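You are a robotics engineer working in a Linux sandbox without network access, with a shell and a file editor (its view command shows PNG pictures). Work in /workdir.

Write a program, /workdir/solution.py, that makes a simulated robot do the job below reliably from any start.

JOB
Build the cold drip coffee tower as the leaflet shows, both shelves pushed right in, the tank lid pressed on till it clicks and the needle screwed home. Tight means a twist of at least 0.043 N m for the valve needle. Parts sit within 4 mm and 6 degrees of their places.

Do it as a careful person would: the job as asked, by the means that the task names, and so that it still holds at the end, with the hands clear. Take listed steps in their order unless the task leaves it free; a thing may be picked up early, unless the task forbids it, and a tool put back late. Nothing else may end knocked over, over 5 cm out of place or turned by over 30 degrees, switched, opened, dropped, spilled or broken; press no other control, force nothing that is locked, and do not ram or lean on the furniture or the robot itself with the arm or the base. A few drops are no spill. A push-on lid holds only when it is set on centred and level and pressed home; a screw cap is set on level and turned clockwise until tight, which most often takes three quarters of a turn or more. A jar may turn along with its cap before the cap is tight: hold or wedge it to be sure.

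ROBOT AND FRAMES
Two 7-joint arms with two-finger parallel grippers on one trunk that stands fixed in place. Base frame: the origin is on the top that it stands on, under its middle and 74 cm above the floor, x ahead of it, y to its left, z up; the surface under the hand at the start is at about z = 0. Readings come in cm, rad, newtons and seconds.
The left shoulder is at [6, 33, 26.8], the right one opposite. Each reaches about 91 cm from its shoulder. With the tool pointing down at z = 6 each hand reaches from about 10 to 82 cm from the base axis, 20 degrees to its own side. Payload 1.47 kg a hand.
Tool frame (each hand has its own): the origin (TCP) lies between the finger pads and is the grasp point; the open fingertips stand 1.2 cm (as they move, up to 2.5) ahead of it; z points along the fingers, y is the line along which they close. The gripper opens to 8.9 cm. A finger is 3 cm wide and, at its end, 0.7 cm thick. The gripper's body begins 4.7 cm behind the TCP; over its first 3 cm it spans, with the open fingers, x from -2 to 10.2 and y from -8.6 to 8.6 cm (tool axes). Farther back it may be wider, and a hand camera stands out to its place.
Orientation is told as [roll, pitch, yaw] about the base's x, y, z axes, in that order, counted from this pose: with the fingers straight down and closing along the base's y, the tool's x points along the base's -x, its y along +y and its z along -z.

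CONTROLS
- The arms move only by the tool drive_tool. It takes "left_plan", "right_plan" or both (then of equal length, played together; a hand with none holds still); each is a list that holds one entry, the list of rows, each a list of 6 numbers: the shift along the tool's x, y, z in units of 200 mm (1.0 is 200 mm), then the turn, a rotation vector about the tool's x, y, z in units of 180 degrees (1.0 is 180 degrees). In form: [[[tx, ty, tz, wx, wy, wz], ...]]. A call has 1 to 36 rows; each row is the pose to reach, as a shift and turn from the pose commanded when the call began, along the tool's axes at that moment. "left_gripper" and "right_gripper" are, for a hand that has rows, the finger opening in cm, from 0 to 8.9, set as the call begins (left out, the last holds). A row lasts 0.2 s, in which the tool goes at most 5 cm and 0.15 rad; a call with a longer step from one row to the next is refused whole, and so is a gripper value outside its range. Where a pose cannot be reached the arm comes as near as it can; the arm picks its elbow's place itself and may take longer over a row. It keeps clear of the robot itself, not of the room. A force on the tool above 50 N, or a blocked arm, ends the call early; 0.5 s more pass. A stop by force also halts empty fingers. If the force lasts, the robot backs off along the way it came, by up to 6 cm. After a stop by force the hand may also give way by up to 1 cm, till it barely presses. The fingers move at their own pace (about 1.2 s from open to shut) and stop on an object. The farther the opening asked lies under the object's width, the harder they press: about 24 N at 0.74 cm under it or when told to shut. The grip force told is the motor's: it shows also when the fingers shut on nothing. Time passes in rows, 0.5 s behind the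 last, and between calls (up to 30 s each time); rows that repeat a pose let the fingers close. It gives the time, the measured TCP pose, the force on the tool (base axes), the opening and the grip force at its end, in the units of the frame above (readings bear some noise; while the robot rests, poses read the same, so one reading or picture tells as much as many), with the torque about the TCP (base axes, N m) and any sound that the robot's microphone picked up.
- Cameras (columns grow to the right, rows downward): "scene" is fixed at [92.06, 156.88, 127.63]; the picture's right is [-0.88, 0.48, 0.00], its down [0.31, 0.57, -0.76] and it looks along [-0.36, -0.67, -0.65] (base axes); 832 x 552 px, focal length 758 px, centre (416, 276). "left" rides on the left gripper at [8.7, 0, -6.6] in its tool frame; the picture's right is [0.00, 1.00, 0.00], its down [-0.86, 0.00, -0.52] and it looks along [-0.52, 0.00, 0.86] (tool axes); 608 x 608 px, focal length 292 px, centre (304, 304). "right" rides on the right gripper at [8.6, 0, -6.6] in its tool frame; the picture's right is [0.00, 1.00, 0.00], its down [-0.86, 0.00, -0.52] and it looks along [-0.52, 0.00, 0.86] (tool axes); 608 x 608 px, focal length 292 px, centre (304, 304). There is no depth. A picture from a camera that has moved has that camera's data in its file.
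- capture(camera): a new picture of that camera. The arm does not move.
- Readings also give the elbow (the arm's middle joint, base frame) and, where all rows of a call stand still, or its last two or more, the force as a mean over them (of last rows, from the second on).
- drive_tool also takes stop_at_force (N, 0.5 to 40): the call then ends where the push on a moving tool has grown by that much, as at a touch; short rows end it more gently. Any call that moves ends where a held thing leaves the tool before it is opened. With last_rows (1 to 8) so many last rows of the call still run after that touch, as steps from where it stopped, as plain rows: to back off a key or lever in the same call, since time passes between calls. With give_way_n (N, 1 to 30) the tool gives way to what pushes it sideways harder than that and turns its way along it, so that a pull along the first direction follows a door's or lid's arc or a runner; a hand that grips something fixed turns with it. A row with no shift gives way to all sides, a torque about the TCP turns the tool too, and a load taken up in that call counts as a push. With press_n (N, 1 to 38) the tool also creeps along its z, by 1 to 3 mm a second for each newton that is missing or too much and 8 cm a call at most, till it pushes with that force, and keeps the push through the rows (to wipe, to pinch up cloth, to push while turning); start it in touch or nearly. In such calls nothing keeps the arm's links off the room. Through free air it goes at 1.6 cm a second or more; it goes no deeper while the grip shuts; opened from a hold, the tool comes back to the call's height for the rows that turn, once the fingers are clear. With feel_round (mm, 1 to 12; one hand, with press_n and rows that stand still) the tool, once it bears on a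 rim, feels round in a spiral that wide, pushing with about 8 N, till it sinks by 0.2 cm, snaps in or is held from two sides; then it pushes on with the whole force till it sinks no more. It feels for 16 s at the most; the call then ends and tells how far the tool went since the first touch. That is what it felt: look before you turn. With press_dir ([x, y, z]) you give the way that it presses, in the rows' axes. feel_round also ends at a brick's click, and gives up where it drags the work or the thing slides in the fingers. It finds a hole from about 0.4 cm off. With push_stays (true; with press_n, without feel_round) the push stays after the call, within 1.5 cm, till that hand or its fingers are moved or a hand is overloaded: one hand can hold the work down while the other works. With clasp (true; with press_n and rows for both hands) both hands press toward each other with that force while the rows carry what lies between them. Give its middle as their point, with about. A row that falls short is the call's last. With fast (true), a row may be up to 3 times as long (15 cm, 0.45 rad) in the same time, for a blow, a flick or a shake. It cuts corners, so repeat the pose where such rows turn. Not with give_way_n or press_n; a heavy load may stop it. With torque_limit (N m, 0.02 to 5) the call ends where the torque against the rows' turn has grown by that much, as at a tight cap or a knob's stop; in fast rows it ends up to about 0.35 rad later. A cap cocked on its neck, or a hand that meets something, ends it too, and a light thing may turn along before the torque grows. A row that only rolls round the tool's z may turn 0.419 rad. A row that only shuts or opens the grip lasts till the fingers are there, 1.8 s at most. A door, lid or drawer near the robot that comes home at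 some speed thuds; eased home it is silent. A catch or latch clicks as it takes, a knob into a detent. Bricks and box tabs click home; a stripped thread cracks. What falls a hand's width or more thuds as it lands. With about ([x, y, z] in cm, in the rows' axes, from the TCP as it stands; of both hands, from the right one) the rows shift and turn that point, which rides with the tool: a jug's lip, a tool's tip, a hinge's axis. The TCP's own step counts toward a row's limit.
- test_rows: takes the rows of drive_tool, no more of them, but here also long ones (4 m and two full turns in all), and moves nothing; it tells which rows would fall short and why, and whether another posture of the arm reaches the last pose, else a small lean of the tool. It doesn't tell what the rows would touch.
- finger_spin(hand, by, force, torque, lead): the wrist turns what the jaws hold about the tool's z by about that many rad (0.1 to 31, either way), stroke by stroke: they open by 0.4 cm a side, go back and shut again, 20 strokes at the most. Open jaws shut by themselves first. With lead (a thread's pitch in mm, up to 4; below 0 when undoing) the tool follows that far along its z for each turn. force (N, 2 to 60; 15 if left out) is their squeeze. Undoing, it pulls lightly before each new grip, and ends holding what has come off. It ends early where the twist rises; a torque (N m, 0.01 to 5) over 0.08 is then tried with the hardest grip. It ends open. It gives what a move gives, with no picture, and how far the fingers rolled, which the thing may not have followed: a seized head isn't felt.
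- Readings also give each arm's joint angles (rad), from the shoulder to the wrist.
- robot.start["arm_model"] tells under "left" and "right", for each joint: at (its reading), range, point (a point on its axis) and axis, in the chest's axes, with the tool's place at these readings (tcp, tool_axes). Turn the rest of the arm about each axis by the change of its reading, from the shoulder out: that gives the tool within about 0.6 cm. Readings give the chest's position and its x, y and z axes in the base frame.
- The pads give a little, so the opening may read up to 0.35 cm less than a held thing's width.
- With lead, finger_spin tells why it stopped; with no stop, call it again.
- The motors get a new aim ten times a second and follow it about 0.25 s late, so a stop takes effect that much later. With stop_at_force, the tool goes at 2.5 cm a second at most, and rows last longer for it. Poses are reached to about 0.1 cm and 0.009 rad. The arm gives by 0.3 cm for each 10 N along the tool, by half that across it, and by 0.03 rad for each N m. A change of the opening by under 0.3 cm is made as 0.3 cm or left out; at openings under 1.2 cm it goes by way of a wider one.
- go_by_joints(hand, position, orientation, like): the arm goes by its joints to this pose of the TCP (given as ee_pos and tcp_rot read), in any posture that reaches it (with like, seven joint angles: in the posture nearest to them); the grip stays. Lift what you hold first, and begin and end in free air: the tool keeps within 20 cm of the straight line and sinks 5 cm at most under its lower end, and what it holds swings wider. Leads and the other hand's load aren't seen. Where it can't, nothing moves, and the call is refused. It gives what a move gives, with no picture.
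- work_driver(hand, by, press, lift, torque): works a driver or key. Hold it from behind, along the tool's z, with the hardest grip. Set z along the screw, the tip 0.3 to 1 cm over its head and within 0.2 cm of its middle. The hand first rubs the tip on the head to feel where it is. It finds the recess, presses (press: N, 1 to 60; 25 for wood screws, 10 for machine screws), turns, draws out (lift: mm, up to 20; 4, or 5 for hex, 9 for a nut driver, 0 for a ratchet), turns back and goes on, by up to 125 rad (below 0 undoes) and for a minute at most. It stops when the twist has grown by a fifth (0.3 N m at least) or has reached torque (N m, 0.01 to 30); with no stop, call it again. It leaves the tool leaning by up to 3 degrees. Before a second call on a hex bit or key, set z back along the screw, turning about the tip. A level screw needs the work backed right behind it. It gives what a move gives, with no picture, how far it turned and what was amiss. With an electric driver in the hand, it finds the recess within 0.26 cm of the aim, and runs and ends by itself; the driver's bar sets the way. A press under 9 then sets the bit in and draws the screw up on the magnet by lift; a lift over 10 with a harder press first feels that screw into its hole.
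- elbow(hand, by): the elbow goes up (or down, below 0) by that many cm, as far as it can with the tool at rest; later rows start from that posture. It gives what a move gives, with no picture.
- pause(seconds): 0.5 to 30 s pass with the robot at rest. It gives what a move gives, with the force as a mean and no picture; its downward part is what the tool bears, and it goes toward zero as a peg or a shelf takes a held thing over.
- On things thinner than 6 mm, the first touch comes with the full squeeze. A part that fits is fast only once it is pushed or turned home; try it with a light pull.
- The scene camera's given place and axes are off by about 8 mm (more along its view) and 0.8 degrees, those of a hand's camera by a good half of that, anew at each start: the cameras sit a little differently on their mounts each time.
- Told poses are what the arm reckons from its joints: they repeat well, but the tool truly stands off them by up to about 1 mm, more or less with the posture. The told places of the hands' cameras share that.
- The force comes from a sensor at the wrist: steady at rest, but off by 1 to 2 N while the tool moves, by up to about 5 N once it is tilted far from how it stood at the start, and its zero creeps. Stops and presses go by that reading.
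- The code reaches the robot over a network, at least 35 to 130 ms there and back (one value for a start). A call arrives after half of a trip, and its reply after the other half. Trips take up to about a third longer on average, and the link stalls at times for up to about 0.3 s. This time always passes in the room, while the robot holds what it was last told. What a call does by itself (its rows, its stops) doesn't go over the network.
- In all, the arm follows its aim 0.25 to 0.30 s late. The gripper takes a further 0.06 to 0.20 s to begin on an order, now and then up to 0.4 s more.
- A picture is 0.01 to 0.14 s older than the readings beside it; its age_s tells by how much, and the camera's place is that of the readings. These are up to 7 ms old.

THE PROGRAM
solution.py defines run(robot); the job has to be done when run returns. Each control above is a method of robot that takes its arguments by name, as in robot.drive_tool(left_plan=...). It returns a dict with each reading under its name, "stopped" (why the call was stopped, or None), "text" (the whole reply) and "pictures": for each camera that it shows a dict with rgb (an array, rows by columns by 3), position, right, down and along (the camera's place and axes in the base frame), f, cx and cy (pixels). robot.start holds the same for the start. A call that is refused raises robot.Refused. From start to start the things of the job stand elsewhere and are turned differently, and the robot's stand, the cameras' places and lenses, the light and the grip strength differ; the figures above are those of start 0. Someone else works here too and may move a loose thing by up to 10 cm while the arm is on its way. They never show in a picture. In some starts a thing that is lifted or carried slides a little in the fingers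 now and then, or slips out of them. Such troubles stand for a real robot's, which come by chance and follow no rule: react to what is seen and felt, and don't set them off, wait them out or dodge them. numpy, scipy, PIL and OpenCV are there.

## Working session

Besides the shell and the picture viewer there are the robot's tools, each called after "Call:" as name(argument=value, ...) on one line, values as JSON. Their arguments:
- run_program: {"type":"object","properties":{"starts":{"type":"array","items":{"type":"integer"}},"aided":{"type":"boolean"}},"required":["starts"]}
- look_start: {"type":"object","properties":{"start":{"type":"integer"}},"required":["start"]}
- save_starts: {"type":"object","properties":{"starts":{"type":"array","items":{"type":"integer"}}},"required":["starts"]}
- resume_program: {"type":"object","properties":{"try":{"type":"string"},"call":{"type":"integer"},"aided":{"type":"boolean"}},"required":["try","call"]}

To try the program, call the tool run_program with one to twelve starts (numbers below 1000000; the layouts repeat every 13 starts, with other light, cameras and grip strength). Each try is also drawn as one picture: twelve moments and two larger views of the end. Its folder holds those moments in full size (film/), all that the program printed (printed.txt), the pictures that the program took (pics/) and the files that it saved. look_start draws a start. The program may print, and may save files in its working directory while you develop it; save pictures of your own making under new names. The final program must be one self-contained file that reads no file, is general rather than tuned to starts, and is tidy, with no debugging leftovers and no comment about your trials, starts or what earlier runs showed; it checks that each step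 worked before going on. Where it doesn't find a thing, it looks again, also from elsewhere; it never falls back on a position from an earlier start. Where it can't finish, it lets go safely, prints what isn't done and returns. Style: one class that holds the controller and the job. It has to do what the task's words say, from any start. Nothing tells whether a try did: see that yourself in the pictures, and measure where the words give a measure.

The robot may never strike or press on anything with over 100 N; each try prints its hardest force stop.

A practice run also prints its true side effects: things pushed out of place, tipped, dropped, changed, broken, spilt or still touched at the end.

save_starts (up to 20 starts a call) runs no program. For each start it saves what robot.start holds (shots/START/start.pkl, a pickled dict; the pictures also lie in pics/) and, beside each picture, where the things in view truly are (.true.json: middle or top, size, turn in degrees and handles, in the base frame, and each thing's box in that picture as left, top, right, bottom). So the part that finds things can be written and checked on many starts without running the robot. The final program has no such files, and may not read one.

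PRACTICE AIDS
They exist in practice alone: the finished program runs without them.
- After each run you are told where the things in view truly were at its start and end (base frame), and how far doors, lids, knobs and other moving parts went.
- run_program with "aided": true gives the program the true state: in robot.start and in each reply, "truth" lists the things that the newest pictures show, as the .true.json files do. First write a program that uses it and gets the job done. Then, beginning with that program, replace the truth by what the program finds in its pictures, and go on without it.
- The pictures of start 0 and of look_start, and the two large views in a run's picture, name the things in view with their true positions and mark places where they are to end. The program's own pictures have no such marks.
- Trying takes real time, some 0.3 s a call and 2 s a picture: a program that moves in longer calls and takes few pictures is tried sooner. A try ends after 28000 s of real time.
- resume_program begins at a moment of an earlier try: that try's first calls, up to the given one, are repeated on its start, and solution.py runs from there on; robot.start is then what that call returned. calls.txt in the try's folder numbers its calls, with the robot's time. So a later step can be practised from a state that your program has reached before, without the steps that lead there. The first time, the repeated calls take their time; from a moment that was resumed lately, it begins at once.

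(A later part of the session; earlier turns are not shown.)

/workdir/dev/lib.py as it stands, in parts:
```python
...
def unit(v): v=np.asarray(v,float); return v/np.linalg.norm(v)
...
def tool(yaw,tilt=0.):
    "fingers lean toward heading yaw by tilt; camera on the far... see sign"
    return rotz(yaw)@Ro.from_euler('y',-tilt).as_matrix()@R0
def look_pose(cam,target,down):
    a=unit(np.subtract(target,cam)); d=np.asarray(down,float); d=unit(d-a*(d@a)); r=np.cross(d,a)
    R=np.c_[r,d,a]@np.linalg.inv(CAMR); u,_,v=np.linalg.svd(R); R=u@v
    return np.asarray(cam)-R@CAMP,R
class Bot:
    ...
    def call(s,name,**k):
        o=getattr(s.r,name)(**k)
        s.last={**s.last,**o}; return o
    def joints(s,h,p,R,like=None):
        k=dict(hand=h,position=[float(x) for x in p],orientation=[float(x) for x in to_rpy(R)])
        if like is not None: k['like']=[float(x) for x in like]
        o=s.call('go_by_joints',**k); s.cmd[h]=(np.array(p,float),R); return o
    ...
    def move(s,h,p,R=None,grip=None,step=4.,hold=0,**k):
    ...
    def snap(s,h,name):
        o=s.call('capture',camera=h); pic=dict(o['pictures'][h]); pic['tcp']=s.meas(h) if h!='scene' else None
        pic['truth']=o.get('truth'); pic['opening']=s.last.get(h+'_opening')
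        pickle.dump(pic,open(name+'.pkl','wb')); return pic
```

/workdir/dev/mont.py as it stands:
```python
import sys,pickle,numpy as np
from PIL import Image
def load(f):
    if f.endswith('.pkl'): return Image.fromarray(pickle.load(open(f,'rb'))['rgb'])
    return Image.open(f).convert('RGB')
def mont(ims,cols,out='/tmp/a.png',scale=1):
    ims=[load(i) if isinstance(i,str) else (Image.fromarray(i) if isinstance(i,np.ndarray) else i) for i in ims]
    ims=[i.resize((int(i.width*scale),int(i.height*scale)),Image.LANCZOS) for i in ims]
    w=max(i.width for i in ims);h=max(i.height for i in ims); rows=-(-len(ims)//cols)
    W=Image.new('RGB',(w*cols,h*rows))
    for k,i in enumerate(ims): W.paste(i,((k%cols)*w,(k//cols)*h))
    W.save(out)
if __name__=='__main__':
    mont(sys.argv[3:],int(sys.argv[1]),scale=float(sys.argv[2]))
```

View /tmp/a.png

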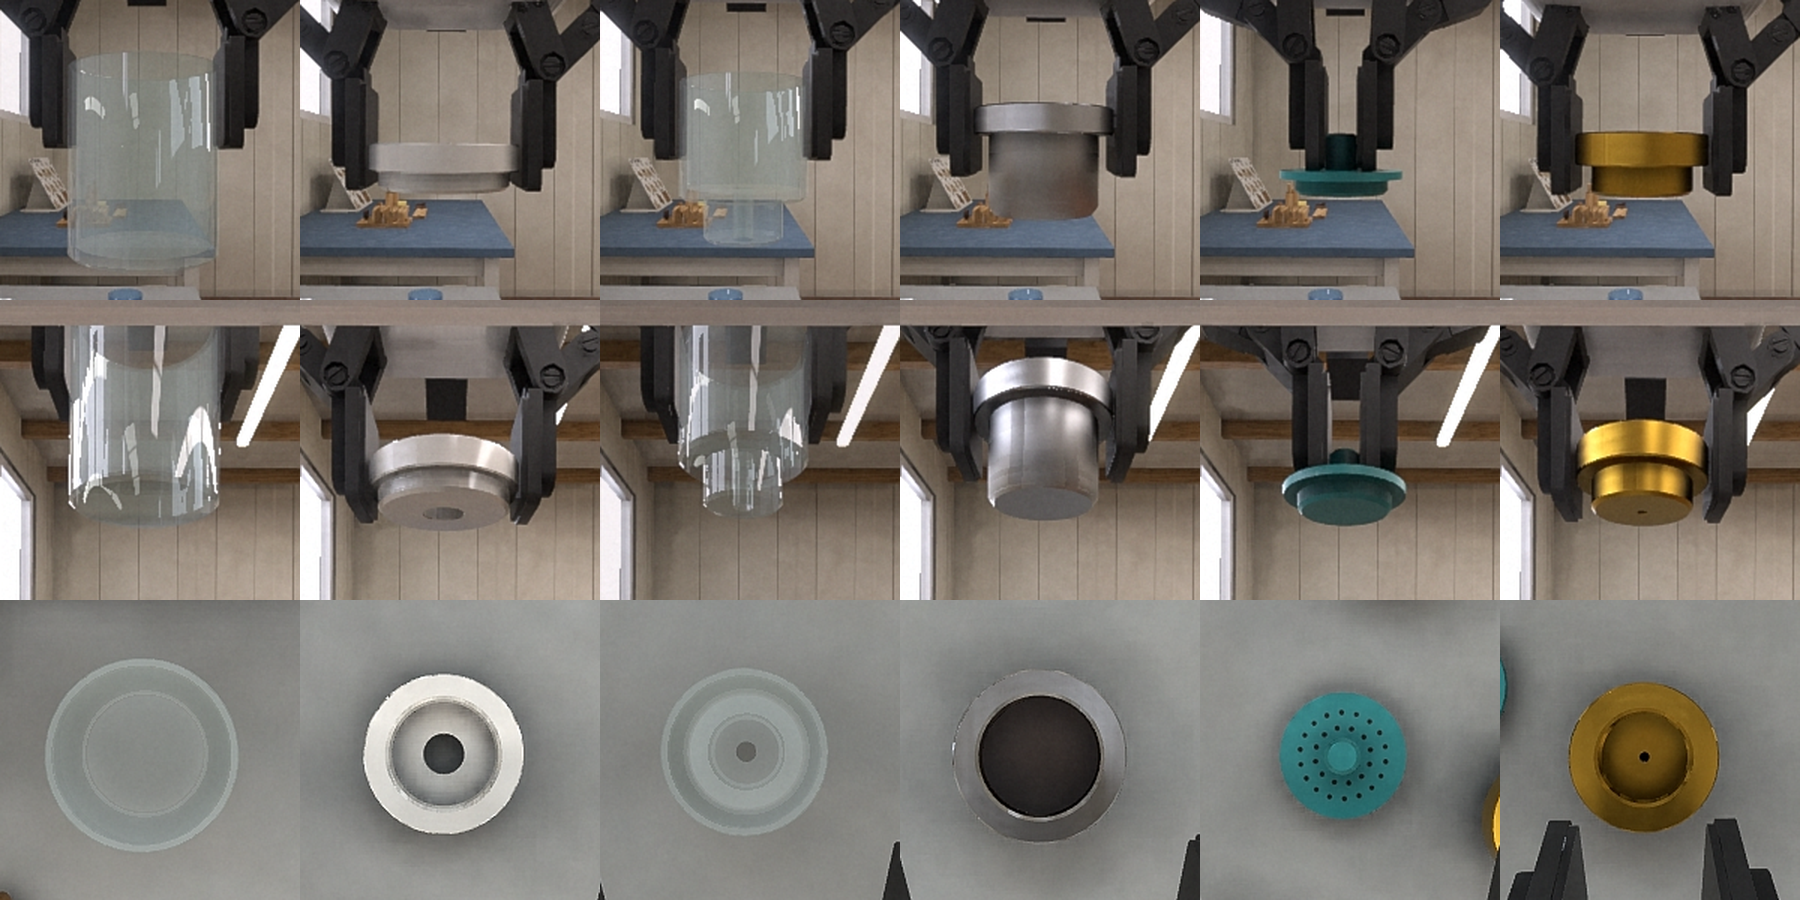

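View /workdir/runs/005_start0/film.png

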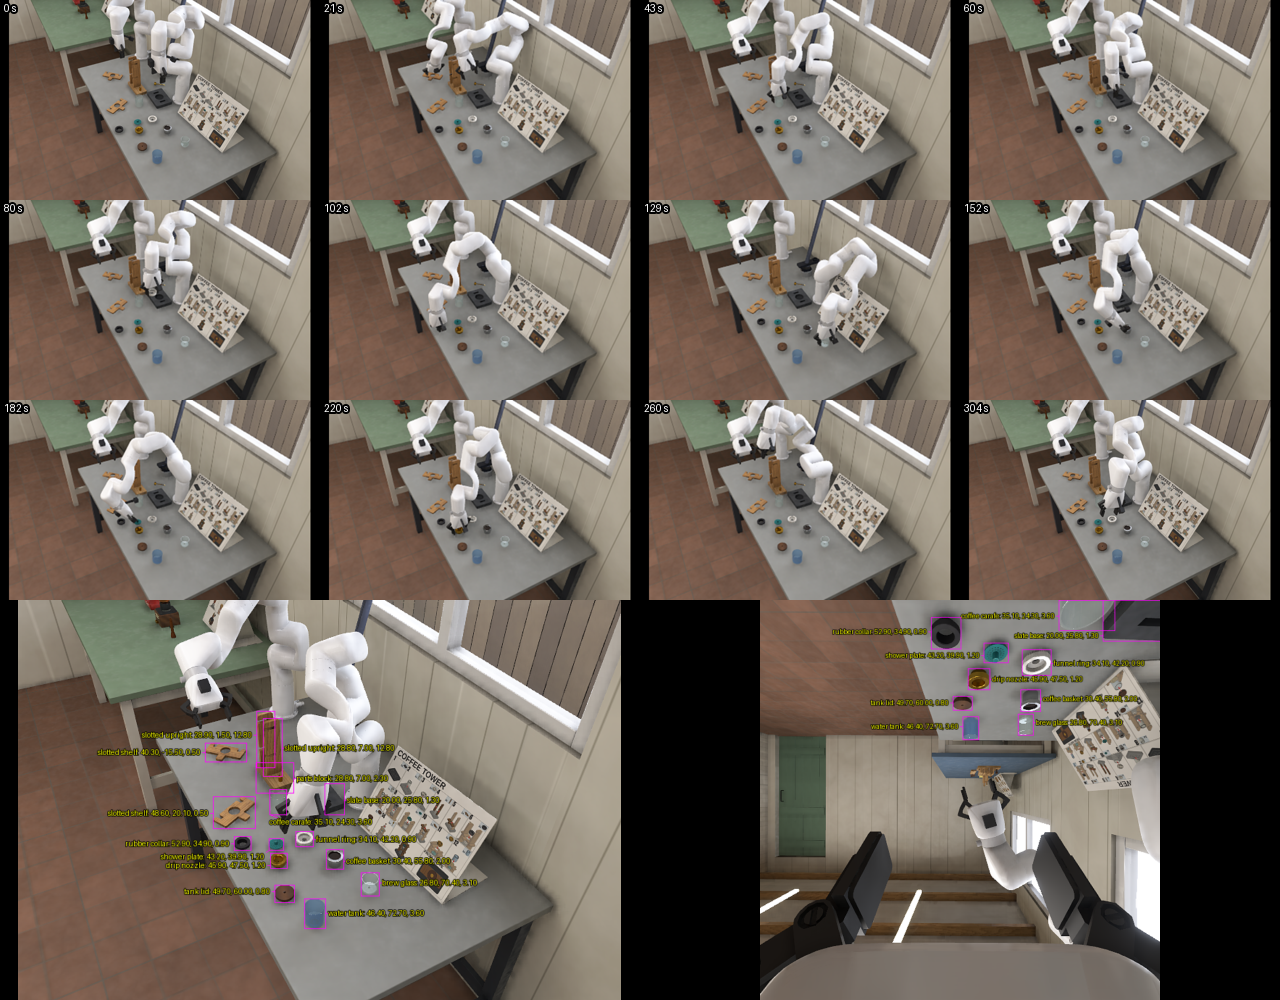

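```bash
cd /workdir/runs/005_start0; python3 -c "
import sys;sys.path.insert(0,'/workdir/dev')
from mont import *
mont([load('base0.pkl').crop((154,154,454,454)),load('shelf0.pkl').crop((154,154,454,454)),load('collar_top.pkl').crop((154,54,454,354)),load('upr0.pkl').rotate(180).crop((154,154,454,454)),load('upr1.pkl').rotate(180).crop((154,240,454,540)),load('lid_top.pkl').crop((154,154,454,454))],3,scale=2)"
```

```text
(no output)
```

View /tmp/a.png

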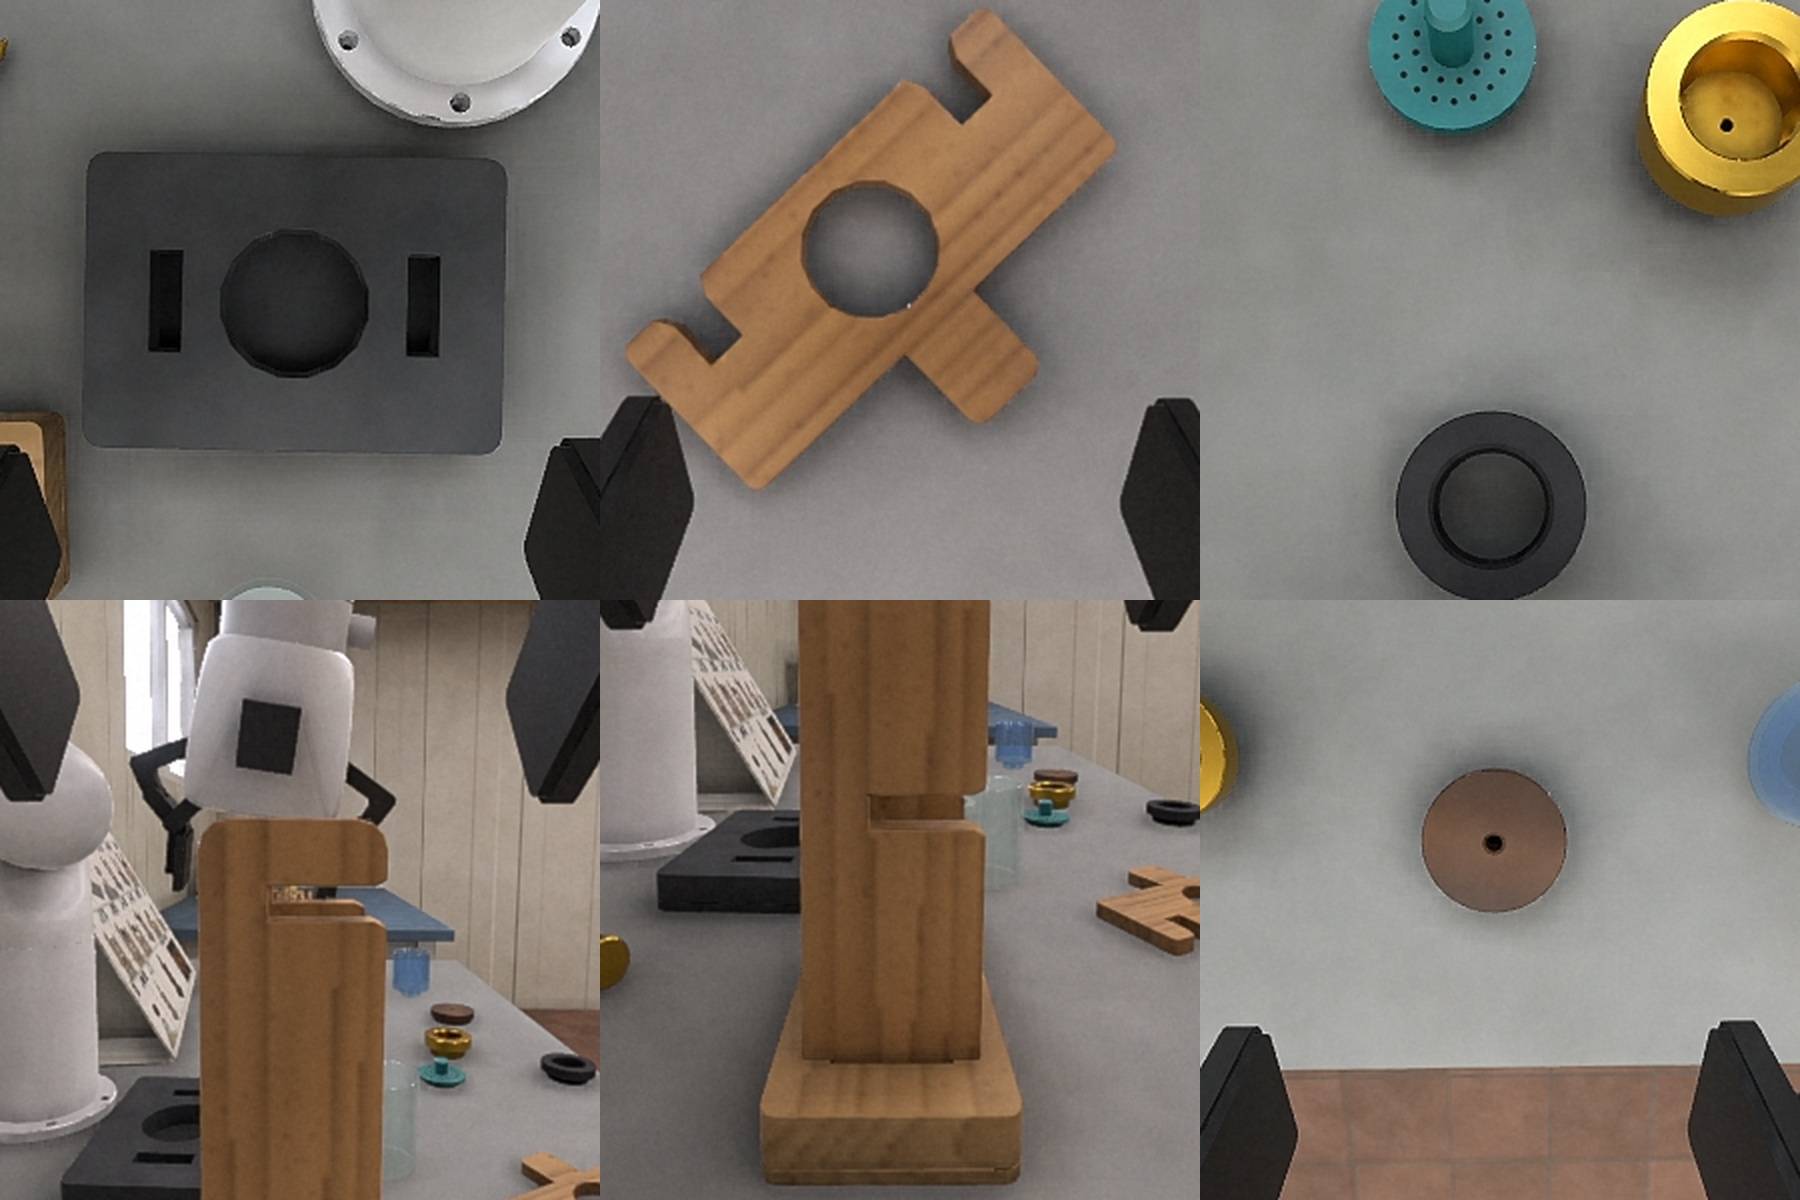

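```bash
cd /workdir; cat >> dev/lib.py <<'E'
def brief(o,h):
    return f"{o['time']:.1f} p{o[h+'_ee_pos']} r{o[h+'_tcp_rot']} F{o[h+'_ft_force']} T{o[h+'_torque']} w{o[h+'_opening']} q{o[h+'_joint angles']} {o['stopped'] or ''}"
E
cat > solution.py <<'E'
import sys,os
sys.path.insert(0,'/workdir/dev')
from lib import *
def run(robot):
    b=Bot(robot)
    show=np.array([50,18,24.])
    b.move('right',[45,-15,34])
    b.joints('right',*look_pose(show+[0,-26,7],show+[0,0,7],[0,0,1]))
    b.move('left',[50,30,36]); b.move('left',show)
    for yaw in (0,-90,90):
        o=b.move('left',show,tool(np.radians(yaw))); print(brief(o,'left'))
        for w in ((8.9,5.5,0) if yaw==-90 else (5.5,)):
            b.move('left',show,grip=w,hold=5); b.snap('right',f'g{yaw}_{w}')
    b.move('left',show,tool(0)); b.move('left',[50,35,36])
    b.move('right',[45,-15,36]); 
    b.move('right',[40,-8,36],tool(0),grip=5.5)
    for yaw,off in ((-90,5.2),(-90,6.6),(-90,8.7),(-90,10.4),(90,5.2),(90,6.5),(90,4.2)):
        o=b.move('right',[28.9,1.5-off,34],tool(np.radians(yaw)))
        o=b.move('right',[28.9,1.5-off,22])
        o=b.move('right',[28.9,1.5-off,8],stop_at_force=5,step=1); print(yaw,off,brief(o,'right'))
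        if yaw==-90 and off==5.2: print(o['text'])
        b.move('right',[28.9,1.5-off,34])
E
```

```text
(no output)
```

Call:
run_program(starts=[0])

```text
start 0: the program ran to its end; ended at 96 s after 49 calls; force stops 0; side effects: none; picture: runs/006_start0/film.png
truly, at the start (base frame, cm): slate base middle [20.0, 25.8, 1.3], turned -92.0 degrees; slotted upright middle [28.9, 1.5, 12.8], turned 91.0 degrees; slotted shelf middle [48.6, 20.1, 0.5], turned -153.0 degrees; slotted upright middle [28.8, 7.0, 12.8], turned 91.0 degrees; slotted shelf middle [40.3, -15.5, 0.5], turned 134.0 degrees; coffee carafe middle [35.1, 24.4, 3.6], turned 93.0 degrees; funnel ring middle [33.9, 42.3, 0.9], turned -41.0 degrees; rubber collar middle [56.6, 40.7, 0.9], turned 6.0 degrees; brew glass middle [26.8, 70.4, 3.1], turned -81.0 degrees; coffee basket middle [30.4, 55.8, 2.0], turned 59.0 degrees; shower plate middle [43.4, 39.7, 1.2], turned -79.0 degrees; drip nozzle middle [46.0, 47.5, 1.2], turned 154.0 degrees; water tank middle [46.4, 72.7, 3.6], turned 1.0 degrees; tank lid middle [49.7, 60.0, 0.8], turned -100.0 degrees; valve needle middle [11.7, 11.0, 0.8], turned -144.0 degrees; parts block middle [28.8, 7.0, 2.3], turned 91.0 degrees
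truly, at the end (base frame, cm): slate base middle [20.0, 25.8, 1.3], turned -92.0 degrees; slotted upright middle [28.8, 1.4, 12.8], turned 91.0 degrees; slotted shelf middle [48.6, 20.1, 0.5], turned -153.0 degrees; slotted upright middle [28.7, 7.7, 12.8], turned 91.0 degrees; slotted shelf middle [40.3, -15.5, 0.5], turned 134.0 degrees; coffee carafe middle [35.1, 24.4, 3.6], turned 93.0 degrees; funnel ring middle [33.9, 42.3, 0.9], turned -41.0 degrees; rubber collar middle [56.6, 40.7, 0.9], turned 6.0 degrees; brew glass middle [26.8, 70.4, 3.1], turned -81.0 degrees; coffee basket middle [30.4, 55.8, 2.0], turned 59.0 degrees; shower plate middle [43.4, 39.7, 1.2], turned -79.0 degrees; drip nozzle middle [46.0, 47.5, 1.2], turned 154.0 degrees; water tank middle [46.4, 72.7, 3.6], turned 1.0 degrees; tank lid middle [49.7, 60.0, 0.8], turned -100.0 degrees; valve needle middle [11.7, 11.0, 0.8], turned -144.0 degrees; parts block middle [28.8, 7.0, 2.3], turned 91.0 degrees
11.6 p[49.96, 18.09, 24.04] r[0.0, 0.0, 0.0] F[0.0, 0.2, 0.2] T[-0.03, 0.01, 0.0] w8.88 q[-1.319, -0.532, 1.422, 2.004, 0.553, 1.274, 3.042] 
17.3 p[49.98, 18.03, 24.01] r[-0.002, -0.002, -1.576] F[0.0, -0.1, 0.2] T[0.02, 0.0, 0.0] w5.48 q[-1.169, -0.195, 1.421, 2.026, 0.215, 1.154, 1.726] 
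29.2 p[50.0, 18.04, 23.98] r[-0.002, -0.004, 0.515] F[0.5, 0.0, 0.0] T[0.01, 0.08, 0.0] w0.0 q[-1.915, -1.782, 0.806, 1.901, 1.545, 2.356, 3.06] 
-90 5.2 45.1 p[37.38, -7.01, 30.33] r[-0.002, 0.0, -0.368] F[-0.2, -0.1, 0.2] T[0.01, -0.02, 0.0] w5.48 q[-1.801, -1.84, 0.442, 1.904, 1.485, 2.714, 3.061] 
time: 45.1
left_ee_pos: [64.75, 26.47, 36.03]
left_tcp_rot: [-0.002, -0.002, -1.054]
left_ft_force: [0.0, -0.2, 0.1]
left_torque: [0.02, 0.0, -0.01]
left_opening: 5.44
left_gripper_force: 0.0
left_joint angles: [-2.489, -1.204, 1.016, 0.935, 1.576, 2.227, 1.702]
left_elbow: [29.61, 20.48, 39.88]
right_ee_pos: [37.38, -7.01, 30.33]
right_tcp_rot: [-0.002, 0.0, -0.368]
right_ft_force: [-0.2, -0.1, 0.2]
right_torque: [0.01, -0.02, 0.0]
right_opening: 5.48
right_gripper_force: 0.0
right_joint angles: [-1.801, -1.84, 0.442, 1.904, 1.485, 2.714, 3.061]
right_elbow: [14.9, -4.8, 23.61]
right hand out of reach, approached as far as the arm can: row 1 (row 1: the arm would meet the robot's body; short by 0.9 cm and 0.0 rad)
right joints allow a turn about the tool's z of: [0.0, -6.283]
chest position: [-0.01, -0.01, 26.81]
chest axes: [[1.0, 0.0, 0.0], [0.0, 1.0, 0.0], [0.0, 0.0, 1.0]]
-90 6.6 49.2 p[38.45, -7.57, 27.46] r[-0.017, 0.002, -0.36] F[-0.1, 0.0, 0.1] T[0.0, 0.0, -0.01] w5.48 q[-1.789, -1.908, 0.492, 1.955, 1.522, 2.679, 3.06] 
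-90 8.7 53.5 p[39.54, -8.11, 26.36] r[-0.017, 0.009, -0.361] F[-0.2, -0.2, -0.3] T[0.03, -0.02, -0.01] w5.48 q[-1.799, -1.925, 0.522, 1.965, 1.55, 2.663, 3.063] 
-90 10.4 58.0 p[40.29, -8.45, 25.55] r[-0.028, 0.008, -0.353] F[0.1, -0.2, -0.2] T[0.01, 0.03, 0.0] w5.48 q[-1.78, -1.925, 0.565, 1.965, 1.546, 2.621, 3.056] 
90 5.2 72.9 p[35.19, -6.9, 13.05] r[0.028, -0.007, 2.784] F[0.0, 0.1, -0.1] T[-0.02, 0.01, 0.0] w5.48 q[-0.888, -1.185, 1.358, 2.342, 1.124, 1.463, 0.257] 
90 6.5 83.2 p[36.4, -7.34, 13.08] r[0.028, -0.009, 2.784] F[-0.3, -0.1, -0.1] T[0.01, -0.03, -0.01] w5.48 q[-0.913, -1.089, 1.386, 2.328, 1.07, 1.384, 0.265] 
90 4.2 93.5 p[34.21, -6.59, 13.06] r[0.028, -0.009, 2.784] F[0.1, 0.0, -0.3] T[0.0, 0.02, 0.0] w5.48 q[-0.836, -1.133, 1.358, 2.363, 1.091, 1.417, 0.297]
```

```bash
cd /workdir/runs/006_start0; python3 -c "
import sys;sys.path.insert(0,'/workdir/dev')
from mont import *
mont([load(f).rotate(180).crop((154,130,454,430)) for f in ['g0_5.5.pkl','g-90_8.9.pkl','g-90_5.5.pkl','g-90_0.pkl']],2,scale=2.5)"
```

```text
(no output)
```

View /tmp/a.png

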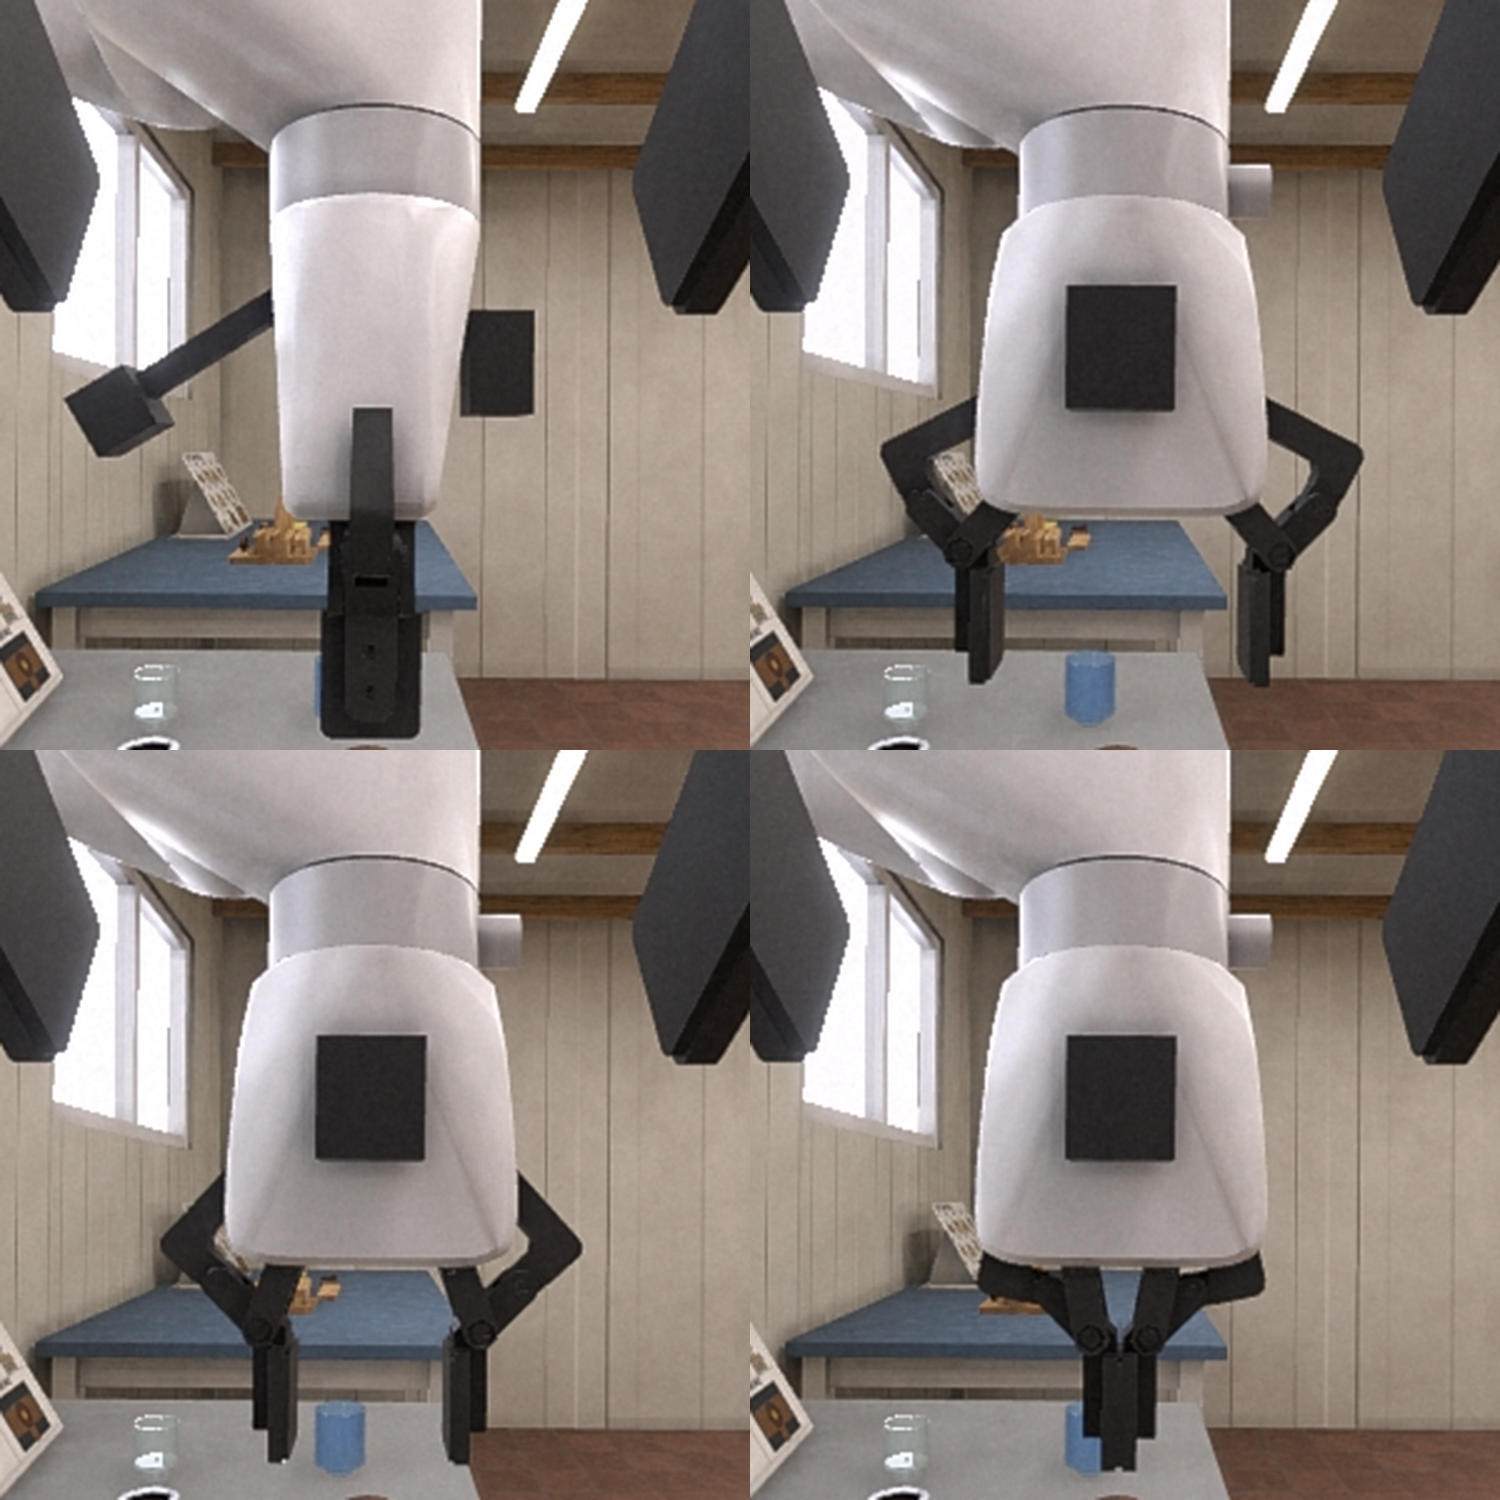

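```bash
cd /workdir; cat >> dev/lib.py <<'E'

def skew(a): return np.array([[0,-a[2],a[1]],[a[2],0,-a[0]],[-a[1],a[0],0.]])
class Chain:
    def __init__(s,start,h):
        m=start['arm_model'][h]; o=np.array(start['chest position'])
        s.at=np.array(m['at']); s.lo,s.hi=np.array(m['range']).T
        s.pt=np.array(m['point'])+o; s.ax=np.array([unit(a) for a in m['axis']])
        s.tcp=np.array(m['tcp'])+o; u,_,v=np.linalg.svd(np.array(m['tool_axes']).T); s.R=u@v
        s.K=np.array([skew(a) for a in s.ax]); s.K2=s.K@s.K
    def fk(s,q):
        q=np.atleast_2d(q); d=q-s.at; n=len(q)
        R=np.tile(np.eye(3),(n,1,1)); t=np.zeros((n,3)); P=np.zeros((n,7,3)); A=np.zeros((n,7,3))
        for j in range(7):
            P[:,j]=R@s.pt[j]+t; A[:,j]=R@s.ax[j]
            Rj=np.eye(3)+np.sin(d[:,j])[:,None,None]*s.K[j]+(1-np.cos(d[:,j]))[:,None,None]*s.K2[j]
            R=R@Rj; t=P[:,j]-R@s.pt[j]
        return R@s.tcp+t,R@s.R,P,A
    def ik(s,p,R,q,free=(0,1,3,4,5,6),it=60):
        q=np.array(np.atleast_2d(q),float); free=list(free)
        for _ in range(it):
            pc,Rc,P,A=s.fk(q)
            e=np.c_[(p-pc)/25,Ro.from_matrix(R@Rc.transpose(0,2,1)).as_rotvec()]
            J=np.concatenate([np.cross(A,pc[:,None]-P)/25,A],2).transpose(0,2,1)[:,:,free]
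            dq=(J.transpose(0,2,1)@np.linalg.solve(J@J.transpose(0,2,1)+1e-3*np.eye(6),e[...,None]))[...,0]
            dq/=np.maximum(1,np.abs(dq).max(1,keepdims=True)/.4)
            q[:,free]+=dq
            q[:,[0,2,4,6]]=(q[:,[0,2,4,6]]+np.pi)%(2*np.pi)-np.pi
            q[:,[1,3,5]]=np.clip(q[:,[1,3,5]],s.lo[[1,3,5]],s.hi[[1,3,5]])
        ok=(np.linalg.norm(e,axis=1)<3e-3)&np.all((q>s.lo+.03)&(q<s.hi-.03),1)
        return q,ok
    def solve(s,p,R,q3=(0,)):
        az=np.arctan2(p[1]-s.pt[0,1],p[0]-s.pt[0,0])*s.ax[0,2]
        seeds=[[az,.2,a,1.8,b,1.2,c] for a in q3 for b in (0,1.2,-1.2) for c in (-2,0,2)]
        q,ok=s.ik(np.asarray(p,float),R,seeds)
        if not ok.any(): return None
        q=q[ok]; return q[np.argmin(np.abs(q[:,4])+2*np.abs(q[:,2])+np.abs(q[:,0]-az)+5*(q[:,5]<0))]
def goto(b,h,p,R,q3=(0,)):
    if not hasattr(b,'ch'): b.ch={k:Chain(b.r.start,k) for k in('left','right')}
    q=b.ch[h].solve(p,R,q3)
    if q is None: raise ValueError(f'no ik {p}')
    o=b.joints(h,p,R,q)
    if np.abs(np.array(o[h+'_joint angles'])-q).max()>.1: print('posture differs',np.round(q,2),o[h+'_joint angles'])
    return o
E
cat > /tmp/a.py <<'E'
import sys;sys.path.insert(0,'/workdir/dev')
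from lib import *
np.set_printoptions(precision=2,suppress=True,linewidth=160)
s=pickle.load(open('/workdir/shots/0/start.pkl','rb'))
for h in('left','right'):
    c=Chain(s,h); p,R,P,A=c.fk(np.zeros(7)); print(h,p,R[0],P[0],A[0],sep='\n')
c=Chain(s,'left'); print(c.fk([-1.915, -1.782, 0.806, 1.901, 1.545, 2.356, 3.06])[0], c.fk([-2.489, -1.204, 1.016, 0.935, 1.576, 2.227, 1.702])[0])
c=Chain(s,'right'); print(c.fk([-0.888, -1.185, 1.358, 2.342, 1.124, 1.463, 0.257])[0])
for yaw in (-90,90): print(c.solve([28.9,-4,30],tool(np.radians(yaw))))
E
python3 /tmp/a.py
```

```text
left
[[ -4.11  32.98 115.05]]
[[-1.  0. -0.]
 [-0. -1.  0.]
 [-0.  0.  1.]]
[[  5.99  32.99  26.81]
 [  5.99  32.99  26.81]
 [  5.99  32.99  56.11]
 [ 11.24  33.    56.11]
 [  3.48  32.98  90.36]
 [  3.48  32.98  90.36]
 [ -4.12  32.99 100.07]]
[[ 0.  0. -1.]
 [-0.  1.  0.]
 [ 0.  0. -1.]
 [-0.  1.  0.]
 [ 0. -0. -1.]
 [-0.  1. -0.]
 [ 0. -0. -1.]]
right
[[ -4.11 -33.01 115.04]]
[[-1. -0.  0.]
 [ 0. -1. -0.]
 [ 0. -0.  1.]]
[[  5.99 -33.01  26.81]
 [  5.99 -33.01  26.81]
 [  5.99 -33.01  56.11]
 [ 11.24 -33.01  56.11]
 [  3.49 -33.01  90.36]
 [  3.49 -33.01  90.36]
 [ -4.11 -33.01 100.06]]
[[ 0.  0.  1.]
 [ 0.  1.  0.]
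 [ 0. -0.  1.]
 [-0.  1.  0.]
 [ 0. -0.  1.]
 [-0.  1.  0.]
 [ 0. -0.  1.]]
[[50.02 18.05 23.98]] [[64.77 26.43 36.02]]
[[35.18 -6.9  13.06]]
[ 0.9  -0.37  0.    2.2   0.    1.31 -0.67]
[ 0.9  -0.37  0.    2.2   0.    1.31  2.47]
```

```bash
cd /workdir; cat > solution.py <<'E'
import sys,os
sys.path.insert(0,'/workdir/dev')
from lib import *
def run(robot):
    b=Bot(robot)
    b.move('right',[40,-8,36],tool(0),grip=5.5)
    for yaw,off in ((-90,5.2),(-90,6.6),(-90,8.7),(-90,10.4),(90,6.5),(90,5.2),(90,4.6)):
        o=goto(b,'right',[28.9,1.5-off,34],tool(np.radians(yaw)))
        o=b.move('right',[28.9,1.5-off,22])
        o=b.move('right',[28.9,1.5-off,8],stop_at_force=4,step=1); print(yaw,off,brief(o,'right'))
        if yaw==-90 and off==5.2: print(o['text']); b.snap('right','a')
        b.move('right',[28.9,1.5-off,34])
E
```

```text
(no output)
```

Call:
run_program(starts=[0], aided=true)

```text
start 0: the program ran to its end; ended at 69 s after 30 calls; force stops 0; side effects: none; picture: runs/007_start0/film.png
truly, at the start (base frame, cm): slate base middle [20.0, 25.8, 1.3], turned -92.0 degrees; slotted upright middle [28.9, 1.5, 12.8], turned 91.0 degrees; slotted shelf middle [48.6, 20.1, 0.5], turned -153.0 degrees; slotted upright middle [28.8, 7.0, 12.8], turned 91.0 degrees; slotted shelf middle [40.3, -15.5, 0.5], turned 134.0 degrees; coffee carafe middle [35.1, 24.4, 3.6], turned 93.0 degrees; funnel ring middle [33.9, 42.3, 0.9], turned -41.0 degrees; rubber collar middle [56.6, 40.7, 0.9], turned 6.0 degrees; brew glass middle [26.8, 70.4, 3.1], turned -81.0 degrees; coffee basket middle [30.4, 55.8, 2.0], turned 59.0 degrees; shower plate middle [43.4, 39.7, 1.2], turned -79.0 degrees; drip nozzle middle [46.0, 47.5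, 1.2], turned 154.0 degrees; water tank middle [46.4, 72.7, 3.6], turned 1.0 degrees; tank lid middle [49.7, 60.0, 0.8], turned -100.0 degrees; valve needle middle [11.7, 11.0, 0.8], turned -144.0 degrees; parts block middle [28.8, 7.0, 2.3], turned 91.0 degrees
truly, at the end (base frame, cm): slate base middle [20.0, 25.8, 1.3], turned -92.0 degrees; slotted upright middle [28.8, 2.7, 12.8], turned 90.0 degrees; slotted shelf middle [48.6, 20.1, 0.5], turned -153.0 degrees; slotted upright middle [28.7, 7.4, 12.8], turned 90.0 degrees; slotted shelf middle [40.3, -15.5, 0.5], turned 134.0 degrees; coffee carafe middle [35.1, 24.4, 3.6], turned 93.0 degrees; funnel ring middle [33.9, 42.3, 0.9], turned -41.0 degrees; rubber collar middle [56.6, 40.7, 0.9], turned 6.0 degrees; brew glass middle [26.8, 70.4, 3.1], turned -81.0 degrees; coffee basket middle [30.4, 55.8, 2.0], turned 59.0 degrees; shower plate middle [43.4, 39.7, 1.2], turned -79.0 degrees; drip nozzle middle [46.0, 47.5, 1.2], turned 154.0 degrees; water tank middle [46.4, 72.7, 3.6], turned 1.0 degrees; tank lid middle [49.7, 60.0, 0.8], turned -100.0 degrees; valve needle middle [11.7, 11.0, 0.8], turned -144.0 degrees; parts block middle [28.7, 7.4, 2.3], turned 90.0 degrees
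-90 5.2 9.5 p[28.89, -3.65, 14.72] r[0.002, 0.0, -1.569] F[-0.2, -0.1, 0.2] T[0.0, -0.02, -0.01] w5.48 q[0.881, -0.213, 0.026, 2.517, 0.007, 0.836, -0.67] stopped in row 9 (right hand): the force on the tool changed by as much as was asked; the commanded pose now lies on the row's line, as far along as the tool got
time: 9.5
left_ee_pos: [33.4, 48.97, 39.79]
left_tcp_rot: [0.0, 0.0, 0.0]
left_ft_force: [0.1, 0.2, 0.0]
left_torque: [-0.03, 0.02, 0.0]
left_opening: 8.88
left_gripper_force: 0.0
left_joint angles: [-0.873, -0.527, 0.234, 2.025, 0.117, 1.632, 2.478]
left_elbow: [0.32, 24.31, 54.7]
right_ee_pos: [28.89, -3.65, 14.72]
right_tcp_rot: [0.002, 0.0, -1.569]
right_ft_force: [-0.2, -0.1, 0.2]
right_torque: [0.0, -0.02, -0.01]
right_opening: 5.48
right_gripper_force: 0.1
right_joint angles: [0.881, -0.213, 0.026, 2.517, 0.007, 0.836, -0.67]
right_elbow: [5.21, -33.69, 56.61]
right joints allow a turn about the tool's z of: [3.84, -2.443]
chest position: [-0.01, -0.01, 26.81]
chest axes: [[1.0, 0.0, 0.0], [0.0, 1.0, 0.0], [0.0, 0.0, 1.0]]
stopped in row 9 (right hand): the force on the tool changed by as much as was asked; the commanded pose now lies on the row's line, as far along as the tool got
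-90 6.6 16.7 p[28.94, -5.1, 15.65] r[0.002, 0.002, -1.569] F[0.1, -0.2, -0.2] T[0.02, 0.02, -0.01] w5.48 q[0.878, -0.269, 0.005, 2.539, 0.002, 0.869, -0.691] stopped in row 8 (right hand): the force on the tool changed by as much as was asked; the commanded pose now lies on the row's line, as far along as the tool got
-90 8.7 22.9 p[28.92, -7.18, 18.17] r[0.004, 0.007, -1.569] F[-0.1, 0.2, 0.0] T[-0.02, -0.01, 0.01] w5.48 q[0.833, -0.374, 0.01, 2.552, 0.005, 0.955, -0.735] stopped in row 5 (right hand): the force on the tool changed by as much as was asked; the commanded pose now lies on the row's line, as far along as the tool got
-90 10.4 32.5 p[28.81, -8.93, 7.99] r[0.0, -0.002, -1.567] F[-0.1, -0.4, -0.3] T[0.06, -0.01, -0.01] w5.48 q[0.791, -0.183, 0.023, 2.723, 0.007, 0.602, -0.766] 
90 6.5 46.2 p[28.89, -5.0, 8.03] r[0.0, 0.002, 1.574] F[0.0, 0.0, -0.1] T[0.01, 0.01, 0.0] w5.48 q[0.792, -0.086, 0.094, 2.621, 0.014, 0.607, 2.443] 
90 5.2 56.4 p[28.87, -3.71, 7.96] r[0.0, 0.002, 1.575] F[0.1, 0.2, 0.1] T[-0.02, 0.02, 0.0] w5.48 q[0.791, -0.054, 0.12, 2.588, 0.01, 0.609, 2.468] 
90 4.6 66.8 p[28.88, -3.14, 8.05] r[0.0, -0.002, 1.574] F[-0.2, -1.0, 0.7] T[0.11, 0.0, 0.01] w5.48 q[0.798, -0.044, 0.119, 2.573, 0.012, 0.609, 2.475]
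```

```bash
cd /workdir; cat >> dev/lib.py <<'E'
def truth(b,cam='scene'):
    o=b.call('capture',camera=cam); T={}
    for t in o['truth']: T.setdefault(t['name'].split()[-1],[]).append(t)
    return T
def ts(T,*ks): return ' | '.join(f"{k} {t['centre']} y{t['yaw']} t{t['tilt']}" for k in ks for t in T.get(k,[]))
def sh(o,h='left'):
    x=[l for l in o['text'].split('\n') if not l.startswith(('time','left_','right_','chest','left joints','right joints'))]
    return f"p{o[h+'_ee_pos']} r{o[h+'_tcp_rot']} F{o[h+'_ft_force']} T{o[h+'_torque']} w{o[h+'_opening']} "+' / '.join(l[:110] for l in x)
def bestyaw(b,h,p,yaws,tilt=0):
    if not hasattr(b,'ch'): b.ch={k:Chain(b.r.start,k) for k in('left','right')}
    c=[(abs(q[6]),y) for y in yaws for q in [b.ch[h].solve(np.array(p,float),tool(y,tilt))] if q is not None]
    return min(c)[1]
def hv(a): return np.array([np.cos(a),np.sin(a),0])
E
cat > solution.py <<'E'
import sys,os
sys.path.insert(0,'/workdir/dev')
from lib import *
Z=np.array([0,0,1.])
def run(robot):
    b=Bot(robot); h='left'
    goto(b,'right',[35,-35,35],tool(np.pi))
    T=truth(b); B=np.array(T['base'][0]['centre'])*[1,1,0]; by=np.radians(T['base'][0]['yaw'])
    def xy(t): return np.array(t['centre'])*[1,1,0]
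    def down(p,f=6,step=.5):
        o=b.move(h,p,stop_at_force=f,step=step,hold=2); print('  down',np.round(p,2),sh(o)); return o
    for k,gz,w,lift in (('carafe',7.2,5.8,1.0),('ring',2.5,5.8,7)):
        c=xy(truth(b)[k][0]); y=bestyaw(b,h,c+Z*10,np.arange(8)*np.pi/4)
        goto(b,h,c+Z*25,tool(y)); b.move(h,c+Z*gz,grip=8.5); b.move(h,c+Z*gz,grip=0,hold=1); b.move(h,c+Z*25); 
        y=bestyaw(b,h,B+Z*10,np.arange(8)*np.pi/4); goto(b,h,B+Z*25,tool(y))
        for off in (0.4,0.3,0.2,0.1,0):
            b.move(h,B+hv(y)*off+Z*(gz+lift+2.5)); print(k,off); down(B+hv(y)*off+Z*(gz+lift-1.5))
        b.move(h,b.cmd[h][0]+Z*.05,grip=8,hold=1); b.move(h,B+Z*25); print(ts(truth(b),k,'base'))
    for s in (1,-1):
        t=[t for t in truth(b)['upright'] if np.linalg.norm(xy(t)-B)>8][-1]; c=xy(t); uy=np.radians(t['yaw'])
        d=np.pi/2
        if b.ch[h].solve(c+Z*25,tool(uy+d)) is None or b.ch[h].solve(B+Z*25,tool(by+d)) is None: d=-d
        goto(b,h,c+Z*33,tool(uy+d)); b.move(h,c+Z*24.5,grip=3.5); o=b.move(h,c+Z*24.5,grip=0,hold=1); print('grip',sh(o))
        o=b.move(h,c+Z*28,step=.5); print('up',sh(o)); b.move(h,c+Z*38); b.snap(h,f'upheld{s}')
        p=B+hv(by)*5.2*s
        goto(b,h,p+Z*38,tool(by+d)); b.move(h,p+Z*27.5); b.snap(h,f'upover{s}'); print(ts(truth(b),'upright'))
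        for ax,off in ((0,.3),(0,.2),(1,.3),(1,.2),(0,0)) if s==1 else ((0,0),):
            q=p+hv(by+ax*np.pi/2)*off
            b.move(h,q+Z*27.5); print(ax,off); down(q+Z*23.5,f=8)
        o=down(q+Z*23.5,f=20)
        b.move(h,b.cmd[h][0]+Z*.4); print(sh(b.call('pause',seconds=.5)))
        b.move(h,b.cmd[h][0],grip=3.5,hold=1); b.move(h,p+Z*36); print(ts(truth(b),'upright','base'))
E
```

```text
(no output)
```

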